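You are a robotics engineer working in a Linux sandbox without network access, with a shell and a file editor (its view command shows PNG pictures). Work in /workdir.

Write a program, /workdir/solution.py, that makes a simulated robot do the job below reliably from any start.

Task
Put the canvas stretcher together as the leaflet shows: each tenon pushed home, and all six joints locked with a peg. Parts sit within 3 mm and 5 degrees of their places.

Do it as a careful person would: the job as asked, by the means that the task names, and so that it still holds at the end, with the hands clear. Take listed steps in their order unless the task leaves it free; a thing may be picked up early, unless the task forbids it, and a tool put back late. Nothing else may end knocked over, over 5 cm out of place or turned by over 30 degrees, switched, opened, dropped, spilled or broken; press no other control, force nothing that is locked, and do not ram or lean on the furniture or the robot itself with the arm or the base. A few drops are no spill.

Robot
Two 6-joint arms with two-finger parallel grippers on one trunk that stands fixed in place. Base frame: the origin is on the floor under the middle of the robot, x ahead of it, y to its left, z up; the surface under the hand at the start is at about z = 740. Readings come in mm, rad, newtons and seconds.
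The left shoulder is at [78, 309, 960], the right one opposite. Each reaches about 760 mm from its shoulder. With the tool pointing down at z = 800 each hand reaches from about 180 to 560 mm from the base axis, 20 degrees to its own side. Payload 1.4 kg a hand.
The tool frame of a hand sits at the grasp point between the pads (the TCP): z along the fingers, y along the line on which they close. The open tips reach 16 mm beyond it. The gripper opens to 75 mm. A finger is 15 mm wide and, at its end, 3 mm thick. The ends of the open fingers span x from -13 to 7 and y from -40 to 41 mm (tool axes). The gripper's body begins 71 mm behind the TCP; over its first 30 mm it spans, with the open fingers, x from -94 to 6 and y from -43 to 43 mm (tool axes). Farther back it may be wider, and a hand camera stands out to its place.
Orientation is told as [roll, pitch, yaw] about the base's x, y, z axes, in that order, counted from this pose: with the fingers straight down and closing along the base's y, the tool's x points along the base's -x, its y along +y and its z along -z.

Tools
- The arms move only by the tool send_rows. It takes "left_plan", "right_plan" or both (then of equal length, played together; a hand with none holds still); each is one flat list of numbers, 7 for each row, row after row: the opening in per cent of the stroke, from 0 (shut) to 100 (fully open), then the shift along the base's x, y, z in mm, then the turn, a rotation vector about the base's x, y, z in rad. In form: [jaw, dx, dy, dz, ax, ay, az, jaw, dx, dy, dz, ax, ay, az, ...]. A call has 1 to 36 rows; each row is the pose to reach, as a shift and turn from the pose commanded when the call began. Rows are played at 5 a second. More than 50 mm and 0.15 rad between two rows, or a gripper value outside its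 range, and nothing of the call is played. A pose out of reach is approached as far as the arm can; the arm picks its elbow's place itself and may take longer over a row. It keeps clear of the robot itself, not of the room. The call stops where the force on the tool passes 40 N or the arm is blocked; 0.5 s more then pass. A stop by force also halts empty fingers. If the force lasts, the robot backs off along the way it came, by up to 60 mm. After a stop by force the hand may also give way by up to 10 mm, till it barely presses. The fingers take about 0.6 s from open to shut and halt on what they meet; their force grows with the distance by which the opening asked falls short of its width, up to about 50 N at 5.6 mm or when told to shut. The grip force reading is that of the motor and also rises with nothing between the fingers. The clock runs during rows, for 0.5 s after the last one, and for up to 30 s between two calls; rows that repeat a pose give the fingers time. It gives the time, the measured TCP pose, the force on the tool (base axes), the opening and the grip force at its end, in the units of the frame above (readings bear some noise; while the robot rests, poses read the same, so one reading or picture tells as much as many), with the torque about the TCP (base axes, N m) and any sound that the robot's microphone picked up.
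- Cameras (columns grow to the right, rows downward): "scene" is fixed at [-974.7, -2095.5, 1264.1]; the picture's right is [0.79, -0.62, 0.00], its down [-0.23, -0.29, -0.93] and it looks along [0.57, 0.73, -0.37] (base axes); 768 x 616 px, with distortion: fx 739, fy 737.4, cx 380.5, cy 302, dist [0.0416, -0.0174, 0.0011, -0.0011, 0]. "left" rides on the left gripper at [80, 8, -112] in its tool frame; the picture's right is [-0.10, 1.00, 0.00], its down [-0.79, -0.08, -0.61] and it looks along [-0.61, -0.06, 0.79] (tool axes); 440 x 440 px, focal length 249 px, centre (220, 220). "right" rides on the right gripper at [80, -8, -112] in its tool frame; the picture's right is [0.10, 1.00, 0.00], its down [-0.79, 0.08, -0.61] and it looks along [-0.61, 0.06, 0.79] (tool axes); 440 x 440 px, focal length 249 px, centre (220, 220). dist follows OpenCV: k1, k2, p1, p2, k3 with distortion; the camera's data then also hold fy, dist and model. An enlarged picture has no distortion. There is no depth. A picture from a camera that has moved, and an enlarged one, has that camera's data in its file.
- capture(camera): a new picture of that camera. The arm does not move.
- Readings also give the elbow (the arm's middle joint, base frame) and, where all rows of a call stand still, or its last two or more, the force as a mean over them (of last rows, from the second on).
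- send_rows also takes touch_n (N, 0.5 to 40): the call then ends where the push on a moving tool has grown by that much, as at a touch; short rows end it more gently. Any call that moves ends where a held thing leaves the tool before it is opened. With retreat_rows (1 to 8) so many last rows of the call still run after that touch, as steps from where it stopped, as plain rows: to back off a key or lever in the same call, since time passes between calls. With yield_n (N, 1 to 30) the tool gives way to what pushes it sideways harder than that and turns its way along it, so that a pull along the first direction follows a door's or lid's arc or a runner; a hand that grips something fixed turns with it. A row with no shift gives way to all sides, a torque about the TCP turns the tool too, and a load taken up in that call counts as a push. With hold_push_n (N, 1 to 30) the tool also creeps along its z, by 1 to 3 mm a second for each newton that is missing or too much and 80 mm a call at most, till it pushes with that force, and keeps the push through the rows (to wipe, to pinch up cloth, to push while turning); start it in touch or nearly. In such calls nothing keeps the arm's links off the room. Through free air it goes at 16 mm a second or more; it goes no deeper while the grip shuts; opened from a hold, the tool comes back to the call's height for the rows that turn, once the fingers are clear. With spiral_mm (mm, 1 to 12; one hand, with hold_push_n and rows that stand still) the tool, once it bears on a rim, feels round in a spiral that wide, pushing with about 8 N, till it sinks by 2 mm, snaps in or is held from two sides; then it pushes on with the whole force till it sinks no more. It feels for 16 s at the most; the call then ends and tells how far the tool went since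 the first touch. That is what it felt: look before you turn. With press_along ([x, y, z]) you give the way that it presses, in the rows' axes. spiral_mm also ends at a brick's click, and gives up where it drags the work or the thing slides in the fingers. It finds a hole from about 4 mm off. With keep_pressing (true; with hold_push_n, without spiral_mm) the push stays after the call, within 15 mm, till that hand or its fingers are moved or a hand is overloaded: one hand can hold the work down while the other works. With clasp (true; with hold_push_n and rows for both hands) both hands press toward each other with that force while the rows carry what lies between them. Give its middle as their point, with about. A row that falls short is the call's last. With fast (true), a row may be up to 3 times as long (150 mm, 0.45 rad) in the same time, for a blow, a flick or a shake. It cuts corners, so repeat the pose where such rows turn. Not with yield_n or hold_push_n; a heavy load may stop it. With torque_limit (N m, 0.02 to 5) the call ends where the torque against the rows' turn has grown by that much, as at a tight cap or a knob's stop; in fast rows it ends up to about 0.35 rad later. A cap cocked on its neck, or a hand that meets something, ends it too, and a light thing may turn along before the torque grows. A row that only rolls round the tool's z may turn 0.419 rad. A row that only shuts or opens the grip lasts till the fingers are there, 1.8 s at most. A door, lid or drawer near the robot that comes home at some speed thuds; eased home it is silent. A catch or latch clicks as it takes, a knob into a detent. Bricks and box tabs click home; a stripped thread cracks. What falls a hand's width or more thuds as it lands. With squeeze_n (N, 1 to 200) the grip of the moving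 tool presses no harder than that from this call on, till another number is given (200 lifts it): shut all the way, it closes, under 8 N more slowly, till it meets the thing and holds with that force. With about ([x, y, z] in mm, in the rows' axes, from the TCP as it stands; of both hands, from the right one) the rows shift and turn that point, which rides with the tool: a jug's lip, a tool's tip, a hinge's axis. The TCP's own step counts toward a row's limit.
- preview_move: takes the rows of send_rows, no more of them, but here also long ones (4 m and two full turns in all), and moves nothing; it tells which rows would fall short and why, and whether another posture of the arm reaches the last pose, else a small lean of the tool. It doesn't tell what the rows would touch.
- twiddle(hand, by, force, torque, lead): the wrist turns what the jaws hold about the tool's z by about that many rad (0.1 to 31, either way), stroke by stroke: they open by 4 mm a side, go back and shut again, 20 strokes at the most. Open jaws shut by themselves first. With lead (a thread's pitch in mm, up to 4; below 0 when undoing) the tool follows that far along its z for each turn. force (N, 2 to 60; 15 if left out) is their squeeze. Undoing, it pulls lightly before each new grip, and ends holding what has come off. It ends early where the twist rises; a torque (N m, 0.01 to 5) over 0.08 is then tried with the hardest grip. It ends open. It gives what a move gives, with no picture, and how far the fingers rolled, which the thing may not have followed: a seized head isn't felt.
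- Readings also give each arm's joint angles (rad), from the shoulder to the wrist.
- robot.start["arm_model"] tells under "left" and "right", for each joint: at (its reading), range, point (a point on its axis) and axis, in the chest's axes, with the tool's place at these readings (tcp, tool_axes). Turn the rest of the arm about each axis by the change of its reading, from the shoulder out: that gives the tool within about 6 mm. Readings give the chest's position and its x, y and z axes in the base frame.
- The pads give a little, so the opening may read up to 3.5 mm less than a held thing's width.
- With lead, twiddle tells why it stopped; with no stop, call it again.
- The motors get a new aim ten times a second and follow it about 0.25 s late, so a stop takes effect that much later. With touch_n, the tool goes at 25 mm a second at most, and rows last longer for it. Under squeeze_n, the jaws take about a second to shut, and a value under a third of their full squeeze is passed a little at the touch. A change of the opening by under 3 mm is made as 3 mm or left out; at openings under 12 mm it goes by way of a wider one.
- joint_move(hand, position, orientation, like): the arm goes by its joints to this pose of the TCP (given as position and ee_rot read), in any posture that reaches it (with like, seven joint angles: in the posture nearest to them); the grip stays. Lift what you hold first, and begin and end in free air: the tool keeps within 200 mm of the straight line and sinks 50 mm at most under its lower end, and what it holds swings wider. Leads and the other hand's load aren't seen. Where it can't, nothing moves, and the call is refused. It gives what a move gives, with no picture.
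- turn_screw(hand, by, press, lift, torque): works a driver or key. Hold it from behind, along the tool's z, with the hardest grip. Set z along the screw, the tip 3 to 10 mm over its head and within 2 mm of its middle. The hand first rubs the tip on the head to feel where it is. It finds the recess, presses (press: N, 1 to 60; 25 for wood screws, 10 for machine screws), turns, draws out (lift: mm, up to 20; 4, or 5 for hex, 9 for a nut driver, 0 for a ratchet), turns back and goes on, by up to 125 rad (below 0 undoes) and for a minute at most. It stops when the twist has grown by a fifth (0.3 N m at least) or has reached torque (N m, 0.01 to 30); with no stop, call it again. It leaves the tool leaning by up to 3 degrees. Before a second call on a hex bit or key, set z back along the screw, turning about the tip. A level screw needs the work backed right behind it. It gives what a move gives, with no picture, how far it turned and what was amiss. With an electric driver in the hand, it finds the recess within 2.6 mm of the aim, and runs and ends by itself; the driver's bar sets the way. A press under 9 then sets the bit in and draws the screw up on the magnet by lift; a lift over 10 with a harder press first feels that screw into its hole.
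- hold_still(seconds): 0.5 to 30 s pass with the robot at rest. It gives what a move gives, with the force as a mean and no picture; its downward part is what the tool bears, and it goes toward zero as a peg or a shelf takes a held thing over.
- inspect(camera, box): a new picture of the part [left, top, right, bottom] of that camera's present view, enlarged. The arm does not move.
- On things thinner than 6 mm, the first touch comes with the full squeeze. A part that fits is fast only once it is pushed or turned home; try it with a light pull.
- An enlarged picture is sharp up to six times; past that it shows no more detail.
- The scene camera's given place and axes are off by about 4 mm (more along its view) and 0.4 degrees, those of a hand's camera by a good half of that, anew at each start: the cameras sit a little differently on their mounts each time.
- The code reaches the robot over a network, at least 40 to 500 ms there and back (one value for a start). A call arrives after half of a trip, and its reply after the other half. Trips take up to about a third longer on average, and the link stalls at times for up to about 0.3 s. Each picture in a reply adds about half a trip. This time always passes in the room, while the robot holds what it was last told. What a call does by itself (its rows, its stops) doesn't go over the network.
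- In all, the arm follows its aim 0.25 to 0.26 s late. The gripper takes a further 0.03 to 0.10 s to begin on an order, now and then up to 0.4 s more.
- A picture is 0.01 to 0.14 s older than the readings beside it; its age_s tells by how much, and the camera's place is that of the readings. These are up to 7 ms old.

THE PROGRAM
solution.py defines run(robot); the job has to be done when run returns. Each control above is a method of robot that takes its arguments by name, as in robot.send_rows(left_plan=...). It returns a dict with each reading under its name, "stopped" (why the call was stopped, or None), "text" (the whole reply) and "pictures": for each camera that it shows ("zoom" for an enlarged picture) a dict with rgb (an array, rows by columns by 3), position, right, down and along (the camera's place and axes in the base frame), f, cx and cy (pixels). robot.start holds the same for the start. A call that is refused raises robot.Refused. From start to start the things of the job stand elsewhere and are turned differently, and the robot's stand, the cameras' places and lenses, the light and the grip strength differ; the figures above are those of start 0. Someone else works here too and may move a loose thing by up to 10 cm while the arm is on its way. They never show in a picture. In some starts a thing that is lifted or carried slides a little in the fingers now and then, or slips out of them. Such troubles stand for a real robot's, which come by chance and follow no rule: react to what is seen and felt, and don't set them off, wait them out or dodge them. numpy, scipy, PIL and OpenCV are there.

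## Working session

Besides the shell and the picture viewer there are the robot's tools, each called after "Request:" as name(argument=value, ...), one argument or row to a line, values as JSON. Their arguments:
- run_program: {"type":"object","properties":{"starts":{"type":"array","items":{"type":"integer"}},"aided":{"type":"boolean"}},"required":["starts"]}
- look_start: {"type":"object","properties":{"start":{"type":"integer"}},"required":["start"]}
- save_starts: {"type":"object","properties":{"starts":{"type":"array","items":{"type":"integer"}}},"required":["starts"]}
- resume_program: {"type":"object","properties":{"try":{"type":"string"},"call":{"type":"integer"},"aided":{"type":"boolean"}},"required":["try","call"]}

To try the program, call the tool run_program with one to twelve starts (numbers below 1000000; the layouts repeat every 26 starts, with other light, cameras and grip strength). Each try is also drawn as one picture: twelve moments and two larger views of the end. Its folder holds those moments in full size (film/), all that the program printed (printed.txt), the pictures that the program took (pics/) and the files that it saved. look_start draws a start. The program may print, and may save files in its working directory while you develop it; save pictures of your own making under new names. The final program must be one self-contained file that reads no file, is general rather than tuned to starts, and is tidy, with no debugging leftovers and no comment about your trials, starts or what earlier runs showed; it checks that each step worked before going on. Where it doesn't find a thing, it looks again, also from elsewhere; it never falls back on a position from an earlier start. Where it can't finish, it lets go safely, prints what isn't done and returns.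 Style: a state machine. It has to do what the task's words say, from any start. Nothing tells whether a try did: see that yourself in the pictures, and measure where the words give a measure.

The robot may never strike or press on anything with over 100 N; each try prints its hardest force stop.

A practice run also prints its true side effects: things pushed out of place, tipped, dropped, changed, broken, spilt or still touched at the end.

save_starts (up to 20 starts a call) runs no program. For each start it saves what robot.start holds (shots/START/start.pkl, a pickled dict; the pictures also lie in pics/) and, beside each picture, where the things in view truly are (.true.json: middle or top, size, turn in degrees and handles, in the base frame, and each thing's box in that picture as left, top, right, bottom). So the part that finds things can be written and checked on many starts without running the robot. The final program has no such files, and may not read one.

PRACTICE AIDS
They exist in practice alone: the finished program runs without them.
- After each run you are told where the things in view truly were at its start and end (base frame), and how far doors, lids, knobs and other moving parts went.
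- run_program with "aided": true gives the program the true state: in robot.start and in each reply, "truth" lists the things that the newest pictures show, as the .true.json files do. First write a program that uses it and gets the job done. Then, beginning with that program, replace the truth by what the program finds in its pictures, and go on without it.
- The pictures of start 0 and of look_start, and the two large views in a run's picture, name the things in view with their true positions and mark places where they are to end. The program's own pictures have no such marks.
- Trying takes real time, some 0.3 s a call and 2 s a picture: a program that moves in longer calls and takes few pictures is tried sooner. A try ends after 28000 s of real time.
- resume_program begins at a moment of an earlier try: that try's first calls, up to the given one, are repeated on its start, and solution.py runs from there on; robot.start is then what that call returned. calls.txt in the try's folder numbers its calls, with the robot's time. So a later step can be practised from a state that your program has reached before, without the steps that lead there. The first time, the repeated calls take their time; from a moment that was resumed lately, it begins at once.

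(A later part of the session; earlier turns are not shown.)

```bash
cd /workdir; ls dev runs | head -100; wc -l dev/p*.py; cat dev/build.sh; cat dev/p1_geom.py
```

```text
dev:
base.py
build.sh
calib.py
dbg.py
ed.py
hooks.py
kin.py
lint.py
mont.py
off1.py
off2.py
old
ov.py
p1_geom.py
p2_vision.py
p3_world.py
p4_arm.py
p5_plan.py
p6_skills.py
p7_job.py
resume.sh
seg.sh
sum.sh
vis0.py
x1.py
x2.py
x3.py
x4.py
x5.py
x6.py
xh.py

runs:
002_start1
004_start0
005_start0
006_start1
006_start24
007_start1
008_start1
009_start1
010_start1
010_start3
011_start1
011_start3
012_start3
013_start3
014_start3
015_start3
016_start0
016_start11
016_start13
016_start15
016_start17
016_start19
016_start2
016_start21
016_start4
016_start5
016_start7
016_start9
017_start2
018_start2
019_start2
019_start4
020_start2
020_start4
021_start2
022_start2
022_start4
023_start4
024_start0
024_start2
024_start4
025_start0
026_start0
026_start1
026_start2
026_start3
027_start11
027_start13
027_start15
027_start5
027_start7
027_start9
028_start5
028_start7
029_start5
029_start7
off0
off11
off13
off15
off17
off19
off2
off21
off4
off5
  141 dev/p1_geom.py
  324 dev/p2_vision.py
  293 dev/p3_world.py
  176 dev/p4_arm.py
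  251 dev/p5_plan.py
  357 dev/p6_skills.py
  270 dev/p7_job.py
 1812 total
#!/bin/bash
cd /workdir; cat dev/p[1-9]_*.py "$@" > solution.py; python3 -m py_compile solution.py
"""Puts a canvas stretcher together with two soft arms and their hand cameras.

Models of the board, the bars and the pegs are fitted to the edges in each picture; the same fit tells how far the arms
truly are from their readings. A state machine (Job) goes through the leaflet's steps. Lengths are in mm.
"""
from collections import Counter, namedtuple
from contextlib import contextmanager
from functools import lru_cache, partial
from itertools import combinations, product

import cv2
import numpy as np
from scipy.linalg import block_diag
from scipy.ndimage import gaussian_filter
from scipy.spatial import cKDTree
from scipy.spatial.transform import Rotation


class Setback(Exception):
    """A step did not work out."""


# ---------------------------------------------------------------- poses

UP = np.array([0.0, 0.0, 1.0])
TOOL_DOWN = np.diag([-1.0, 1.0, -1.0])


def turn(vector):
    return cv2.Rodrigues(np.asarray(vector, float))[0]


def pose(rotation, place=(0, 0, 0)):
    T = np.eye(4)
    T[:3, :3], T[:3, 3] = rotation, place
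    return T


def flat(x=0.0, y=0.0, z=0.0, yaw=0.0):
    """A level pose; yaw is in degrees."""
    return pose(turn(UP * np.radians(yaw)), (x, y, z))


def yaw_of(T):
    return np.degrees(np.arctan2(T[1, 0], T[0, 0]))


def inverse(T):
    return pose(T[:3, :3].T, -T[:3, :3].T @ T[:3, 3])


def apply(T, points):
    return np.asarray(points, float) @ T[:3, :3].T + T[:3, 3]


def nudged(T, step):
    """T shifted by step[:3] and turned about its own origin by step[3:], both in the outer axes."""
    return pose(turn(step[3:]) @ T[:3, :3], T[:3, 3] + step[:3])


def shifted(T, shift):
    return pose(T[:3, :3], T[:3, 3] + shift)


def step_between(a, b):
    return np.r_[b[:3, 3] - a[:3, 3], Rotation.from_matrix(b[:3, :3] @ a[:3, :3].T).as_rotvec()]


def distance(a, b, arm=100.0):
    """How far two poses are apart, a turn counting as the way of a point at that arm."""
    step = step_between(a, b)
    return np.linalg.norm(step[:3]) + arm * np.linalg.norm(step[3:])


def line(a, b, pace=30.0):
    """Poses from a to b, at most pace apart."""
    step = step_between(a, b)
    n = int(max(1, np.ceil(np.linalg.norm(step[:3]) / pace), np.ceil(np.linalg.norm(step[3:]) / 0.1)))
    return [nudged(a, step * (i + 1) / n) for i in range(n)]


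def hand_pose(place, yaw, tilt, lean=0.0):
    """Yaw turns the hand about the vertical, tilt points it away from its camera, lean to its left (degrees)."""
    return pose(Rotation.from_euler("ZXY", [yaw, lean, -tilt], degrees=True).as_matrix() @ TOOL_DOWN, place)


def lever(offset):
    """Maps a small step of a body at one point to its step at a point lying offset farther on."""
    M = np.eye(6)
    M[:3, 3:] = np.cross(offset, np.eye(3))
    return M


def both_axes(R):
    return np.kron(np.eye(2), R)


class Chain:
    """Kinematics of an arm: a turn about the vertical, three joints that pitch, a wrist that swings and rolls."""

    AXES = np.eye(3)[[2, 1, 1, 1, 0, 2]]
    LINKS = np.array([(20, 0, 0), (0, 0, 264), (-60, 0, 245), (0, 0, 73.6), (0, 0, 0), (44, 0, 166.6)])
    LOW = np.array([-2.5, -1.53, 0.65, -1.53, -1.53, -2.05])        # the elbow keeps well away from straight
    HIGH = np.array([2.5, 2.05, 3.05, 1.53, 1.53, 2.05])

    def __init__(self, start, side):
        points = np.array(start["arm_model"][side]["point"])
        self.base = np.r_[points[0, :2], points[1, 2]] + start["chest position"]

    def forward(self, q):
        """The tool's pose and the Jacobian."""
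        R, place, points, axes = np.eye(3), self.base, [], []
        for axis, angle, link in zip(self.AXES, q, self.LINKS):
            points.append(place)
            axes.append(R @ axis)
            R = R @ turn(axis * angle)
            place = place + R @ link
        return pose(R, place), np.vstack([np.cross(axes, place - np.array(points)).T, np.transpose(axes)])

    def solve(self, T):
        """The joint angles for a tool pose; out of reach, the arm comes out stretched."""
        wrist = apply(T, -self.LINKS[5]) - self.base
        heading = np.arctan2(wrist[1], wrist[0])
        pitch, swing, roll = Rotation.from_matrix(turn(-UP * heading) @ T[:3, :3]).as_euler("YXZ")
        pitch %= 2 * np.pi
        shoulder, upper, fore, hand = np.linalg.norm(self.LINKS[:4], axis=1)
        out, up = np.hypot(*wrist[:2]) - shoulder - hand * np.sin(pitch), wrist[2] - hand * np.cos(pitch)
        bend = np.arccos(np.clip((out ** 2 + up ** 2 - upper ** 2 - fore ** 2) / (2 * upper * fore), -1, 1))
        lift = np.arctan2(out, up) - np.arctan2(fore * np.sin(bend), upper + fore * np.cos(bend))
        elbow = bend - np.arctan2(self.LINKS[2, 0], self.LINKS[2, 2])
        return np.array([heading, lift, elbow, pitch - lift - elbow, swing, roll])

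    def room(self, q):
        return min((q - self.LOW).min(), (self.HIGH - q).min())

    def bent(self, T, change):
        """What becomes of a tool pose when the joint angles change."""
        q = self.solve(T)
        return self.forward(q + change)[0] @ inverse(self.forward(q)[0]) @ T
```

```bash
cd /workdir; cat dev/p2_vision.py
```

```text
# ---------------------------------------------------------------- the kit

BENCH_TOP = 740.0
BOARD_TOP = BENCH_TOP + 12
BOARD_HALF = np.array([160.0, 430.0])
BAR_Z = BOARD_TOP + 9
BAR_TOP = BOARD_TOP + 18
MORTISES = (-130.0, 0.0, 130.0)     # along a long bar's x; they open toward its y
HOME = 100.0                        # from a long bar's middle line to the middle of a member that is pushed home
TENON = 32.0
SHANK = 17.0
HEAD = 7.9                          # radius
UPRIGHT = pose(turn((0, -np.pi / 2, 0)))        # a peg in a hole

BENCH, GREY, RACK, WOOD, PEG = range(5)         # what a ray can meet
WARM, BRIGHT, PLAIN, RED, HOLE = range(5)       # how an edge shows

Block = namedtuple("Block", "stuff middle half")


def ring(radius, z, n):
    angle = 2 * np.pi * np.arange(n) / n
    return np.c_[radius * np.cos(angle), radius * np.sin(angle), np.full(n, float(z))]


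class Shape:
    """The blocks and holes of a thing, with points along their edges. A bar or a peg lies along its x."""

    slack = 18.0                                # the fingers that go to take it are that much wider open

    def __init__(self, height, blocks, holes=(), bore=4.2, spacing=2.0):
        self.height = height                    # of its origin, where it lies on the board
        self.blocks = [Block(stuff, np.array(middle, float), np.array(half, float)) for stuff, middle, half in blocks]
        self.holes = np.array(holes, float).reshape(-1, 3)
        points, runs, faces = [], [], []        # faces: the outward signs of the faces that meet at a point
        for (_, middle, half), a in product(self.blocks, range(3)):
            n = max(2, round(2 * half[a] / spacing))
            for signs in product((-1.0, 1.0), repeat=2):
                faces.append(np.tile(np.insert(signs, a, 0), (n, 1)))
                points.append(middle + (faces[-1] + np.outer((2 * np.arange(n) + 1) / n - 1, np.eye(3)[a])) * half)
                runs.append(np.tile(np.eye(3)[a] * 2 * half[a] / n, (n, 1)))
        straight = sum(map(len, points))
        for middle in self.holes:
            faces.append(np.tile(UP, (20, 1)))
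            points.append(middle + ring(bore, 0, 20))
            runs.append(np.cross(UP * np.pi / 10, ring(bore, 0, 20)))
        self.points, self.runs, self.faces = np.vstack(points), np.vstack(runs), np.vstack(faces)
        self.on_hole = np.arange(len(self.points)) >= straight
        self.size = np.ptp(self.points, axis=0)

    def outline(self, picture, T):
        """Edge points, the stretch of edge that each stands for, and which lie on holes."""
        return self.points, self.runs, self.on_hole

    def holds(self, points, margin):
        return np.any([(np.abs(points - middle) < half + margin).all(-1) for _, middle, half in self.blocks], axis=0)


class PegShape(Shape):
    """A round head on a round shank; the origin lies under the head."""

    slack = 12.0
    HULLS = [apply(inverse(UPRIGHT), np.vstack(rings)) for rings in (
        (ring(HEAD, 0.5, 32), ring(HEAD, 12.3, 32), ring(6.8, 14.1, 32)),
        (ring(3.8, 0, 24), ring(3.8, 2.2 - SHANK, 24), ring(2.1, -SHANK, 24)))]

    def outline(self, picture, T):
        points, runs = [], []
        for hull in self.HULLS:
            corners = hull[cv2.convexHull(picture.project(apply(T, hull)).astype(np.float32), returnPoints=False).ravel()]
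            for a, b in zip(corners, np.roll(corners, -1, 0)):
                n = max(1, int(np.linalg.norm(b - a) / 1.2))
                points += [a + (b - a) * (i + 0.5) / n for i in range(n)]
                runs += [(b - a) / n] * n
        return np.array(points), np.array(runs), np.zeros(len(points), bool)


def member_shape(half_width, half_tenon):
    tenons = [(WOOD, (x, 0, 0), (14.9, half_tenon, 3)) for x in (-94.9, 94.9)]
    tips = [(WOOD, (x, 0, 0), (1, half_tenon - 1, 1.7)) for x in (-110.8, 110.8)]
    return Shape(BAR_Z, [(WOOD, (0, 0, 0), (80, half_width, 9))] + tenons + tips, [(-97.9, 0, 3), (97.9, 0, 3)], 4.55)


SHAPES = {
    "board": Shape(BOARD_TOP, [(GREY, (0, 0, -6), (*BOARD_HALF, 6)), (RACK, (0, -390, 9), (149, 18, 9))],
                   [(x, -390, 18) for x in range(-125, 126, 50)], spacing=3.5),
    "long bar": Shape(BAR_Z, [(WOOD, (0, 0, 0), (149.9, 20.05, 9))], [(x, 2, 9) for x in MORTISES]),
    "short bar": member_shape(20, 14),
    "brace": member_shape(14.1, 10),
    "peg": PegShape(BOARD_TOP + HEAD, [(PEG, (7, 0, 0), (7, HEAD, HEAD)), (PEG, (-8, 0, 0), (8, 3.8, 3.8))]),
}

# ---------------------------------------------------------------- pictures

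MOUNTS = {"left": pose(turn(np.radians([-28.47, -31.33, 91.76])), (79.5, 7.9, -112.0)),
          "right": pose(turn(np.radians([-30.6, -27.7, 81.1])), (79.6, -7.8, -111.7))}
FINGER = np.array([(5.5, 1, 16), (-7, -0.5, 12), (-60, 0, -40), (0, 9, -7), (3, 26, -48), (6, 25, -70),
                   (-60, 20, -70)], float)
HAND_BODY = np.array(list(product((-94, 6), (-50, 50), (-240, -68))), float)
CAMERA_BOX = np.array(list(product((-19, 19), (-19, 19), (-32, 2))), float)


def finger_hulls(gap):
    return [(FINGER + [0, gap / 2, 0]) * [1, sign, 1] for sign in (-1, 1)]


class Picture:
    def __init__(self, data, plain_f, hidden):
        """The hand's own body and the convex pieces in hidden (camera frame) are masked."""
        self.rgb, self.f = data["rgb"], data["f"]
        self.centre = np.array([data["cx"], data["cy"]]) - 0.5
        self.zoom = self.f / plain_f
        self.size = np.array(self.rgb.shape[1::-1])
        soft = cv2.GaussianBlur(self.rgb.astype(np.float32), (0, 0), 0.7)
        logs = np.log(soft + 14)
        # warmth, redness, brightness, and warmth as a plain difference
        self.channels = np.dstack([logs[..., 0] - logs[..., 2], logs[..., 0] - logs[..., 1],
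                                   np.log(soft @ np.float32([0.3, 0.5, 0.2]) + 30), (soft[..., 0] - soft[..., 2]) / 255])
        mask = np.ones(self.rgb.shape[:2], np.uint8)
        mask[max(0, int(self.centre[1] + 0.31 * self.f)):] = 0
        for hull in hidden:
            front, behind = hull[hull[:, 2] > 10], hull[hull[:, 2] <= 10]
            cuts = [a + (b - a) * (a[2] - 10) / (a[2] - b[2]) for a, b in product(front, behind)]
            if len(front):
                pixels = self.project(np.vstack([front, *cuts])).clip(-2e4, 2e4)
                cv2.fillConvexPoly(mask, cv2.convexHull(pixels.astype(np.int32)), 0)
        self.free = cv2.distanceTransform(mask, cv2.DIST_L2, 3) > 2 + 2.5 * self.zoom

    def project(self, points):
        return points[..., :2] / np.maximum(points[..., 2:], 1e-3) * self.f + self.centre

    def rays(self, pixels):
        return np.c_[(pixels - self.centre) / self.f, np.ones(len(pixels))]

    def shows(self, pixels, margin=3):
        inside = ((pixels > margin) & (pixels < self.size - 1 - margin)).all(-1)
        index = np.where(inside[..., None], pixels, 0).round().astype(int)
        return inside & self.free[index[..., 1], index[..., 0]]

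    def sample(self, pixels):
        return cv2.remap(self.channels, pixels.clip(-10, 1e4).astype(np.float32), None, cv2.INTER_LINEAR,
                         borderMode=cv2.BORDER_REPLICATE)

    def red_spots(self):
        """The pixels at which something has the colour of a peg, the clearest first."""
        red = self.channels[..., 1] - 0.4 * self.channels[..., 0]
        red = (cv2.GaussianBlur(red, (0, 0), 2.5) - cv2.GaussianBlur(red, (0, 0), 20)) * self.free
        rows, columns = np.nonzero((red > 0.035) & (red == cv2.dilate(red, np.ones((15, 15)))))
        return np.c_[columns, rows][np.argsort(-red[rows, columns])]


def cast(items, rays):
    """For each ray: depth, index and stuff of the first item (shape, pose) it meets, and whether on a top face."""
    depth, who = np.full(len(rays), 1e5), np.full(len(rays), -1)
    stuff, top = np.full(len(rays), BENCH), np.zeros(len(rays), bool)
    for index, (shape, T) in enumerate(items):
        d, o = rays @ T[:3, :3], inverse(T)[:3, 3]
        d = np.where(np.abs(d) < 1e-9, 1e-9, d).T
        for block in shape.blocks:
            t1, t2 = (block.middle - block.half - o)[:, None] / d, (block.middle + block.half - o)[:, None] / d
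            near, far = np.minimum(t1, t2), np.maximum(t1, t2)
            if block.stuff == PEG:
                a = d[1] ** 2 + d[2] ** 2
                b = o[1:] @ d[1:] / a
                root = np.sqrt(np.maximum(b * b - (o[1:] @ o[1:] - block.half[1] ** 2) / a, 0))
                near[1:], far[1:] = -b - root, -b + root
            enter = near.max(0)
            hit = (enter < far.min(0)) & (enter > 0) & (enter < depth)
            depth[hit], who[hit], top[hit], stuff[hit] = enter[hit], index, (near[2] == enter)[hit], block.stuff
    return depth, who, np.where((stuff == GREY) & ~top, BENCH, stuff), top     # the board's sides are wooden


class Edges:
    """The edge points of the used items (shape, pose in the camera) that a picture should show, and where it does."""

    def __init__(self, picture, items, reach, used):
        columns = []
        for index, (shape, T) in enumerate(items):
            points, runs, on_hole = shape.outline(picture, T)
            seen = apply(T, points)
            keep = (seen[:, 2] > 20) & picture.shows(picture.project(seen)) & used[index]
            columns.append([a[keep] for a in (np.full(len(seen), index), points, seen, runs @ T[:3, :3].T, on_hole,
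                                              on_hole | (runs[:, 0] == 0))])
        owner, points, seen, runs, on_hole, across = (np.concatenate(column) for column in zip(*columns))
        pixels = picture.project(seen)
        along = picture.project(seen + runs / 2) - picture.project(seen - runs / 2)
        length = np.linalg.norm(along, axis=1) + 1e-9
        normal = along[:, ::-1] * [-1, 1] / length[:, None]
        aside = normal * np.maximum(1.2, 0.7 * picture.f / seen[:, 2:])
        depth = cast(items, picture.rays(pixels))[0]
        _, who1, stuff1, top1 = cast(items, picture.rays(pixels + aside))
        _, who2, stuff2, top2 = cast(items, picture.rays(pixels - aside))
        on_peg = np.array([isinstance(shape, PegShape) for shape, _ in items])[owner]
        grey1, grey2 = np.isin(stuff1, (GREY, RACK)), np.isin(stuff2, (GREY, RACK))
        peg1, peg2, wood1, wood2 = stuff1 == PEG, stuff2 == PEG, stuff1 == WOOD, stuff2 == WOOD
        grazing = -seen @ items[0][1][:3, 2] < 0.35 * np.linalg.norm(seen, axis=1)
        before_leaflet = grazing & (points[:, 0] > BOARD_HALF[0] - 1) & (grey1 != grey2)
        sort, flip, weight = np.full(len(owner), -1), np.zeros(len(owner), bool), np.minimum(1, length / 5)
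        for case, name, flipped, share in (
                (grey1 != grey2, WARM, grey1, np.where((wood1 & ~top1) | (wood2 & ~top2), 0.15, 1)),
                (wood1 & wood2 & (top1 != top2) & (np.where(top1, who1, who2) == owner) & (points[:, 2] > 8),
                 BRIGHT, top2, 1),
                (grey1 & grey2 & ((stuff1 != stuff2) | (top1 != top2)) & (points[:, 2] > 1), PLAIN, False, 0.3),
                (before_leaflet, PLAIN, False, 0.3),
                ((peg1 != peg2) & ~grey1 & ~grey2, RED, peg2, 1),
                (on_hole & (who1 == who2) & top1 & top2, HOLE, False, 1.5)):
            sort, flip = np.where(case, name, sort), np.where(case, flipped, flip)
            weight = np.where(case, weight * share, weight)
        keep = ((sort >= 0) & (depth > seen[:, 2] - np.where(on_peg, 3, 0.5)) & ((who1 == owner) | (who2 == owner))
                & (on_peg | ~(peg1 | peg2)) & (on_hole == (sort == HOLE)))
        self.owner, self.points, self.sort, self.weight, self.across, self.pixels, self.normal = (
            a[keep] for a in (owner, points, sort, weight, across, pixels, np.where(flip[:, None], -normal, normal)))
        self.found, self.miss = np.zeros(keep.sum(), bool), np.zeros(keep.sum())
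        if keep.any():
            self.match(picture, reach)

    def match(self, picture, reach):
        """Moves each point along its normal onto the nearest strong edge of its sort."""
        step = max(0.5, reach / 24)
        span = max(1 if step > 0.9 else 2, round(picture.zoom ** 0.5 / step))
        count = int(np.ceil(reach / step)) + 2 * span
        offsets = np.arange(-count, count + 1) * step
        trace = self.pixels[:, None] + offsets[:, None] * self.normal[:, None]
        side = self.normal[:, None, ::-1] * [1, -1]
        values = (picture.sample(trace) + picture.sample(trace + side) + picture.sample(trace - side)) / 3
        near, far = values[:, 3 * span:-span] - values[:, span:-3 * span], values[:, 4 * span:] - values[:, :-4 * span]
        sort = self.sort[:, None]
        score = np.select(
            [sort == WARM, sort == PLAIN, sort == RED],
            [(far[..., 0] / 0.25).clip(0, 1) * (near[..., 0] + 3 * near[..., 3]) / 2, 1.5 * np.abs(near[..., 2]),
             (far[..., 1] / 0.1).clip(0, 1) * (2 * near[..., 1] - near[..., 2])], near[..., 2])
        score = score.clip(0) * picture.shows(trace[:, 2 * span:-2 * span], 1)
        offsets, before, here, after = offsets[2 * span + 1:-2 * span - 1], score[:, :-2], score[:, 1:-1], score[:, 2:]
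        peak = (here >= before) & (here > after) & (here > 0.06)
        best = np.arange(len(here)), (np.sqrt(here) * peak * np.exp(-0.5 * (offsets / reach) ** 2)).argmax(1)
        bend = np.minimum(before[best] - 2 * here[best] + after[best], -1e-9)
        self.found = peak[best]
        self.miss = (offsets[best[1]] + step * 0.5 * (before[best] - after[best]) / bend) * self.found
        self.pixels = self.pixels + self.miss[:, None] * self.normal


class TopView:
    """A picture laid onto a level plane over the bench, to search it for footprints."""

    CELL = 3.0
    XS, YS = np.arange(180, 860, CELL), np.arange(-640, 700, CELL)

    def __init__(self, picture, camera, height, items):
        pixels = picture.project(apply(inverse(camera), self.grid(height)))
        self.shown, self.warmth = picture.shows(pixels), picture.sample(pixels)[..., 0]
        self.on_board = np.zeros_like(self.shown)
        self.on_board[self.shown] = cast(items, picture.rays(pixels[self.shown]))[2] == GREY

    @classmethod
    def grid(cls, height):
        return np.stack(np.broadcast_arrays(cls.XS[:, None], cls.YS[None], height), -1)

    def grey(self):
        """1 where the grey of the board shows, -1 where wood does, else 0."""
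        low, high = np.percentile(self.warmth[self.shown], (8, 85))
        return np.where(self.warmth < (low + high) / 2, 1.0, -1.0) * self.shown

    def wood(self):
        """1 where wood shows on the board that no known part accounts for, -1 where the board is bare, else 0."""
        if not self.on_board.any():
            return np.zeros(self.shown.shape)
        return np.where(self.warmth > np.percentile(self.warmth[self.on_board], 30) + 0.25, 1.0, -1.0) * self.on_board

    def best_places(self, evidence, footprint, yaws):
        """Where a footprint (rectangles given by their corners) covers most evidence and has least round it."""
        half = int(np.linalg.norm(footprint[..., :2], axis=-1).max() / self.CELL) + 9
        found = []
        for yaw in yaws:
            inside = np.zeros((2 * half + 1, 2 * half + 1), np.uint8)
            for corners in apply(flat(yaw=yaw), footprint):
                cv2.fillConvexPoly(inside, (corners[:, 1::-1] / self.CELL + half).round().astype(np.int32), 1)
            gap = cv2.distanceTransform(1 - inside, cv2.DIST_L2, 3) * self.CELL
            score = cv2.filter2D(evidence.astype(np.float32), -1, np.float32(inside - 1.0 * ((gap > 6) & (gap < 22))),
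                                 borderType=cv2.BORDER_CONSTANT) / inside.sum()
            for _ in range(2):
                i, j = np.unravel_index(score.argmax(), score.shape)
                found.append((score[i, j], flat(self.XS[i], self.YS[j], 0, yaw)))
                cv2.circle(score, (int(j), int(i)), 15, -1, -1)
        places = []
        for score, T in sorted(found, key=lambda item: -item[0]):
            if score > 0.15 and all(distance(T, other) > 40 for other in places):
                places.append(T)
        return places[:3]


class Relief:
    """How high the bench and the parts on it are, place by place."""

    def __init__(self, parts):
        into_eye = inverse(pose(TOOL_DOWN, (550, 0, 2e4)))
        grid = apply(into_eye, TopView.grid(BAR_Z))
        depth = cast([(part.shape, into_eye @ part.pose) for part in parts], (grid / grid[..., 2:]).reshape(-1, 3))[0]
        self.heights = cv2.erode(np.maximum(2e4 - depth, BENCH_TOP).reshape(grid.shape[:2]), np.ones((3, 3)))

    def under(self, points):
        cells = ((points[..., :2] - (TopView.XS[0], TopView.YS[0])) / TopView.CELL).round().astype(int)
        return self.heights[cells[..., 0].clip(0, len(TopView.XS) - 1), cells[..., 1].clip(0, len(TopView.YS) - 1)]


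class StrayEdges:
    """The edges in a picture that no known part accounts for, each as a complex number of twice its direction."""

    def __init__(self, picture, camera, explained):
        self.picture, self.camera = picture, camera
        down, right = np.gradient(picture.channels[..., [0, 2]], axis=(0, 1))
        square, free = ((down - 1j * right) ** 2).sum(-1), picture.free.astype(np.uint8)
        for pixel in explained.round().astype(int):
            cv2.circle(free, tuple(pixel), 2, 0, -1)
        self.field = square / (np.abs(square) + 0.04 ** 2) * free

    def support(self, points, runs, blur):
        """How well the picture shows edges that run so at these points, from -1 to 1."""
        start, end = (self.picture.project(apply(inverse(self.camera), p)) for p in (points, points + runs))
        field = np.pad(gaussian_filter(self.field, blur), 1)
        u, v = np.moveaxis((start + 1).round().clip(0, len(field) - 1).astype(int), -1, 0)
        square = ((end - start) @ (1, 1j)) ** 2
        return (field[v, u] * square.conj()).real / (np.abs(square) + 1e-9)
```

```bash
cd /workdir; cat dev/p3_world.py
```

```text
# ---------------------------------------------------------------- what is believed about the parts and the arms

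class Part:
    """A thing on the bench; T is its pose in the base frame, or in the tool frame of the hand that holds it."""

    def __init__(self, kind, block):
        self.kind, self.shape, self.block = kind, SHAPES[kind], block
        self.T, self.holder, self.lost = np.eye(4), None, True

    @property
    def pose(self):
        return self.T if self.holder is None else self.holder.pose @ self.T

    @property
    def place(self):
        return self.pose[:3, 3]

    @property
    def seen(self):
        return self.place.any()

    @property
    def level(self):
        """Its pose if it lay flat on the board."""
        return flat(*self.place[:2], self.shape.height, yaw_of(self.pose))

    @property
    def standing(self):
        return self.pose[2, 0] > 0.9

    def hole(self, index):
        return apply(self.pose, self.shape.holes[index])

    def span(self, tool):
        """How wide it is between the fingers of a tool at that pose."""
        return self.shape.size[0 if abs(tool[:3, 1] @ self.pose[:3, 0]) > 0.7 else 1]

    def opening(self, tool):
        return self.span(tool) + self.shape.slack


def spread(shift, angle, height=0.0, lean=0.0):
    """Variances of a step: mm sideways, degrees about the vertical, mm in height, degrees about the level axes."""
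    return np.diag(np.r_[shift, shift, height, np.radians([lean, lean, angle])] ** 2)


class World:
    """One Kalman filter over the parts' poses and the arms' errors, fed by the edges in pictures."""

    def __init__(self):
        self.parts, self.arms = [], []
        self.cov = np.zeros((0, 0))
        self.edges = self.good = None           # of the last picture, and which of them are where they should be

    def new_block(self, cov):
        n = len(self.cov)
        self.cov = np.pad(self.cov, (0, len(cov)))
        self.cov[n:, n:] = cov
        return slice(n, n + len(cov))

    def add(self, kind):
        self.parts.append(Part(kind, self.new_block(np.zeros((6, 6)))))
        return self.parts[-1]

    def motion(self, thing):
        """Maps a change of the state to the step of a part or an arm, at its origin and in base axes."""
        G = np.zeros((6, len(self.cov)))
        if not isinstance(thing, Part):
            G[:, thing.block] = np.hstack([thing.jacobian, np.eye(6)])
        elif thing.holder is None:
            G[:, thing.block] = np.eye(6)
        else:
            G = lever(thing.place - thing.holder.place) @ self.motion(thing.holder)
            G[:, thing.block] = both_axes(thing.holder.pose[:3, :3])
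        return G

    def remap(self, block, rows):
        F = np.eye(len(self.cov))
        F[block] = rows
        self.cov = F @ self.cov @ F.T

    def loosen(self, parts, cov, about=None):
        """The parts may have moved together by a step with this covariance (base axes)."""
        about = parts[0].place if about is None else about
        G = np.zeros((len(self.cov), 6))
        for part in parts:
            axes = np.eye(3) if part.holder is None else part.holder.pose[:3, :3].T
            G[part.block] = both_axes(axes) @ lever(part.place - about)
        self.cov = self.cov + G @ cov @ G.T

    def set_holder(self, part, arm):
        T, G = part.pose, self.motion(part)
        if arm is not None:
            G = both_axes(arm.pose[:3, :3].T) @ (G - lever(part.place - arm.place) @ self.motion(arm))
            T = inverse(arm.pose) @ T
        self.remap(part.block, G)
        part.T, part.holder = T, arm

    def lay_flat(self, parts):
        change = parts[0].level @ inverse(parts[0].pose)
        for part in parts:
            self.set_holder(part, None)
            part.T = change @ part.T
            self.remap(part.block, np.diag([1.0, 1, 0, 0, 0, 1]) @ self.motion(part))

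    def put(self, parts, T, cov):
        """Starts afresh with parts that lie together, the first of them at T."""
        change = T @ inverse(parts[0].pose)
        for part in parts:
            part.T, part.holder, part.lost = change @ part.pose, None, False
            self.remap(part.block, 0)
        self.loosen(parts, cov)

    def attach(self, part, base, T):
        """The part sits at T in the frame of the base, and is as well known as that."""
        part.T, part.holder, part.lost = base.pose @ T, None, base.lost
        self.remap(part.block, lever(part.place - base.place) @ self.motion(base))
        self.set_holder(part, base.holder)

    def pin(self, peg, part, hole, height=0.0):
        self.attach(peg, part, flat(*part.shape.holes[hole] + UP * height) @ UPRIGHT)

    def against(self, a, b):
        """Maps a change of the state to the step of a against b, at the origin of a."""
        return self.motion(a) - lever(a.place - b.place) @ self.motion(b)

    def snapshot(self):
        return ([(part.T, part.holder, part.lost) for part in self.parts], [arm.error for arm in self.arms],
                self.cov, self.edges, self.good)

    def restore(self, snapshot, change=None):
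        parts, errors, self.cov, self.edges, self.good = snapshot
        change = np.zeros(len(self.cov)) if change is None else change
        for part, (T, holder, lost) in zip(self.parts, parts):
            part.T, part.holder, part.lost = nudged(T, change[part.block]), holder, lost
        for arm, error in zip(self.arms, errors):
            arm.set_error(error + change[arm.block])

    def items(self, arm):
        """The parts in the camera's frame; lost ones are put out of its sight."""
        into_camera = inverse(arm.camera)
        return [(part.shape, flat(z=-1e4) if part.lost else into_camera @ part.pose) for part in self.parts]

    def equations(self, arm, picture, edges):
        """For each part in view: which edges are its own, how far they miss, how that depends on its step, depth."""
        camera = arm.camera
        for index in np.unique(edges.owner):
            part, own = self.parts[index], edges.owner == index
            points, normal = apply(part.pose, edges.points[own]), edges.normal[own]
            seen = apply(inverse(camera), points)
            miss = ((edges.pixels[own] - picture.project(seen)) * normal).sum(1)
            pull = np.c_[normal, -(normal * seen[:, :2]).sum(1) / seen[:, 2]] * picture.f / seen[:, 2:] @ camera[:3, :3].T
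            yield part, own, miss, np.c_[pull, np.cross(points - part.place, pull)], seen[:, 2]

    def fit(self, arm, picture, ignored=(), guess=0.0):
        """Fits the state to a picture, from as far off as the edges may be down to the finest."""
        used = [part not in ignored for part in self.parts]
        prior, n, finest = self.snapshot(), len(self.cov), 2.5 * picture.zoom ** 0.7
        reach, change, cov = 3 * finest, np.zeros(n) + guess, self.cov
        self.restore(prior, change)
        for part, _, _, J, _ in self.equations(arm, picture, Edges(picture, self.items(arm), finest, used)):
            G = J @ self.against(part, arm)
            reach = max(reach, min(3 * np.sqrt(np.percentile((G @ self.cov * G).sum(1), 80)), 36 * picture.zoom ** 0.5))
        for reach in np.geomspace(reach, finest, int(np.log(reach / finest) / 0.55) + 2):
            edges = Edges(picture, self.items(arm), reach, used)
            trust = edges.weight * edges.found * (edges.sort != PLAIN if reach > 8 else 1)
            for _ in range(3):
                H, b = np.zeros((n, n)), np.zeros(n)
                for part, own, miss, J, depth in self.equations(arm, picture, edges):
                    noise = np.maximum(0.3 * reach, 0.6 * picture.f / depth).clip(1.0)
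                    weight = trust[own] / noise ** 2 / (1 + (miss / (0.7 * noise)) ** 2)
                    G = self.against(part, arm)
                    H += G.T @ (J.T @ (J * weight[:, None])) @ G
                    b += G.T @ (J.T @ (weight * miss))
                cov = np.linalg.solve(np.eye(n) + self.cov @ H, self.cov)
                change = cov @ (b + H @ change)
                self.restore(prior, change)
        self.cov = (cov + cov.T) / 2
        tolerance = 0.9 + 0.7 * picture.zoom
        self.edges = Edges(picture, self.items(arm), 2 * tolerance, [True] * len(self.parts))
        self.good = self.edges.found & (np.abs(self.edges.miss) < tolerance)

    def sight(self, parts, chosen=True):
        """How much of the parts' edges the last picture should show, and which share of that it does."""
        weight = self.edges.weight * np.isin(self.edges.owner, [self.parts.index(part) for part in parts]) * chosen
        return weight.sum(), weight[self.good].sum() / max(weight.sum(), 1e-6)

    def contradicted(self, parts):
        """Whether the last picture shows that the parts are not where they are believed."""
        (shown, share), (ends, share_of_ends) = self.sight(parts), self.sight(parts, self.edges.across)
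        return (shown > 12 and share < 0.55) or (ends > 10 and share_of_ends < 0.4)

    def confirmed(self, parts):
        (shown, share), (ends, share_of_ends) = self.sight(parts), self.sight(parts, self.edges.across)
        if parts[0].kind == "board":
            return shown > 40 and share > 0.6
        if parts[0].kind == "peg":
            return shown > 12 and share > 0.75
        return shown > 25 and share > 0.8 and ends > 5 and share_of_ends > 0.7 and not self.overlaps(parts)

    def overlaps(self, parts):
        """Whether one of the parts, but for its tenons, would lie inside some other known part."""
        points = np.vstack([apply(part.pose, np.linspace(-1, 1, 20)[:, None] * part.shape.blocks[0].half * (1, side, 0))
                            for part in parts for side in (-1, 1)])
        return any(other.shape.holds(apply(inverse(other.pose), points), -3).any()
                   for other in self.parts if other not in parts and not other.lost)

    def find(self, arm, picture, parts, places, cov):
        """Tries parts that lie together at several places, and takes the one at which their edges show best."""
        first, before, best = parts[0], self.snapshot(), None
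        for T in places:
            if first.lost:
                self.put(parts, T, cov)
                self.fit(arm, picture)
            else:
                G = self.against(first, arm)
                guess = self.cov @ G.T @ np.linalg.solve(G @ self.cov @ G.T + PLAY, step_between(first.pose, T))
                self.fit(arm, picture, [part for part in self.parts if part not in parts], guess)
            shown, share = self.sight(parts)
            if self.confirmed(parts) and (best is None or shown * (share - 0.6) > best[0]):
                best = shown * (share - 0.6), self.snapshot()
            self.restore(before)
        if best is not None:
            self.restore(best[1])
        return best is not None

    def find_flat(self, arm, picture, parts):
        """Searches a picture for the board, or for parts that lie flat on it."""
        first, view = parts[0], TopView(picture, arm.camera, parts[0].shape.height, self.items(arm))
        square = np.array([(-1, -1, 0), (1, -1, 0), (1, 1, 0), (-1, 1, 0)])
        footprint = np.array([apply(inverse(first.pose) @ part.pose, middle + half * square)
                              for part in parts if part.kind != "peg" for _, middle, half in part.shape.blocks])
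        if first.kind == "board":
            places, cov = view.best_places(view.grey(), footprint, range(-15, 16, 3)), spread(25, 4)
        else:
            places, cov = view.best_places(view.wood(), footprint, range(0, 180 if len(parts) == 1 else 360, 6)), spread(8, 3)
        if first.kind == "long bar":            # its holes lie nearer to the side with the mortises
            places += [T @ flat(yaw=180) for T in places]
        places = [shifted(T, UP * first.shape.height) for T in places]
        if first.lost and first.seen:
            places.append(first.level)
        return self.find(arm, picture, parts, places, cov)

    def peg_spots(self, arm, picture):
        """Places on the bench at which a picture shows what may be the head of a peg that is not known."""
        camera, rays = arm.camera, picture.rays(picture.red_spots())
        depth, _, stuff, _ = cast(self.items(arm), rays)
        rays, floors, spots = rays @ camera[:3, :3].T, np.array([BENCH_TOP, BOARD_TOP, BAR_TOP]), []
        for ray, hit, met in zip(rays, camera[2, 3] + rays[:, 2] * depth, stuff):
            floor = floors[floors < max(hit, BENCH_TOP) + 2].max()
            spot = camera[:3, 3] + ray * (floor + HEAD - camera[2, 3]) / min(ray[2], -1e-3)
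            if met != PEG and 150 < spot[0] < 820 and abs(spot[1]) < 750:
                spots.append(spot)
        return spots[:3]

    def find_peg(self, arm, picture, peg, spot):
        """Tries a peg with its head at a spot: lying, upside down, or in a hole close by."""
        turns = [flat(yaw=yaw) for yaw in range(0, 360, 45)] + [inverse(UPRIGHT)]
        places = [flat(*spot) @ T @ flat(-7) for T in turns]
        places += [flat(*hole + UP * height) @ UPRIGHT for part in self.parts if not part.lost
                   for hole in apply(part.pose, part.shape.holes) if np.linalg.norm(hole - spot) < 35 for height in (0, 6, 12)]
        return self.find(arm, picture, [peg], places, spread(4, 20, 1.5, 5))

    def find_fallen(self, parts, views, doubt):
        """Searches several views for parts that lie on or against something, within some doubt of their last place.

        A swarm of poses, each resting on what is known, is drawn toward the edges that nothing else accounts for."""
        random, first = np.random.default_rng(doubt), parts[0]
        relief = Relief([part for part in self.parts if part not in parts and part.seen])
        pieces = [(part.shape, inverse(first.pose) @ part.pose) for part in parts if part.kind != "peg"]
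        points, runs, faces = (np.vstack(column) for column in zip(*(
            (apply(T, shape.points), shape.runs @ T[:3, :3].T, (shape.faces @ T[:3, :3].T).round()) for shape, T in pieces)))
        inner = np.vstack([apply(T, shape.points * (1, share, 1)) for shape, T in pieces for share in (0, 0.5, 1)])
        n = 40000
        swarm = np.c_[random.normal(first.place[:2], doubt, (n, 2)), np.zeros(n),
                      random.choice((0, 0, 0, 0, 30, -30, 45, -45, 90) if len(parts) == 1 else (0, 0, 5, -5), n),
                      random.choice((0, 0, 0, 4, -4, 8, -8, 12, -12), n), random.normal(yaw_of(first.pose), doubt / 3, n)]
        for blur in np.geomspace(3, 0.7, 9):
            chosen, feet = random.choice(len(points), 120), random.choice(inner, 200)
            turned = Rotation.from_euler("xyz", swarm[:, 3:], degrees=True).as_matrix().transpose(0, 2, 1)
            feet = feet @ turned + swarm[:, None, :3]
            swarm[:, 2] += (relief.under(feet) - feet[..., 2]).max(1).clip(0)
            score, edge, run = 0.0, points[chosen] @ turned + swarm[:, None, :3], runs[chosen] @ turned
            for view in views:
                eye = (view.camera[:3, 3] - swarm[:, None, :3]) @ turned.transpose(0, 2, 1)
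                in_sight = ((eye - points[chosen]) * faces[chosen] > 0).any(-1)
                score = score + (view.support(edge, run, blur) * in_sight).mean(1) / len(views)
            best = swarm[np.argsort(-score)[:200]]
            swarm = random.normal(np.repeat(best, 30, 0), blur * np.array([1, 1, 1, 2.5, 0.7, 0.5]))
        place, angles = np.split(np.median(best[:10], 0), 2)
        return pose(Rotation.from_euler("xyz", angles, degrees=True).as_matrix(), place), score.max()
```

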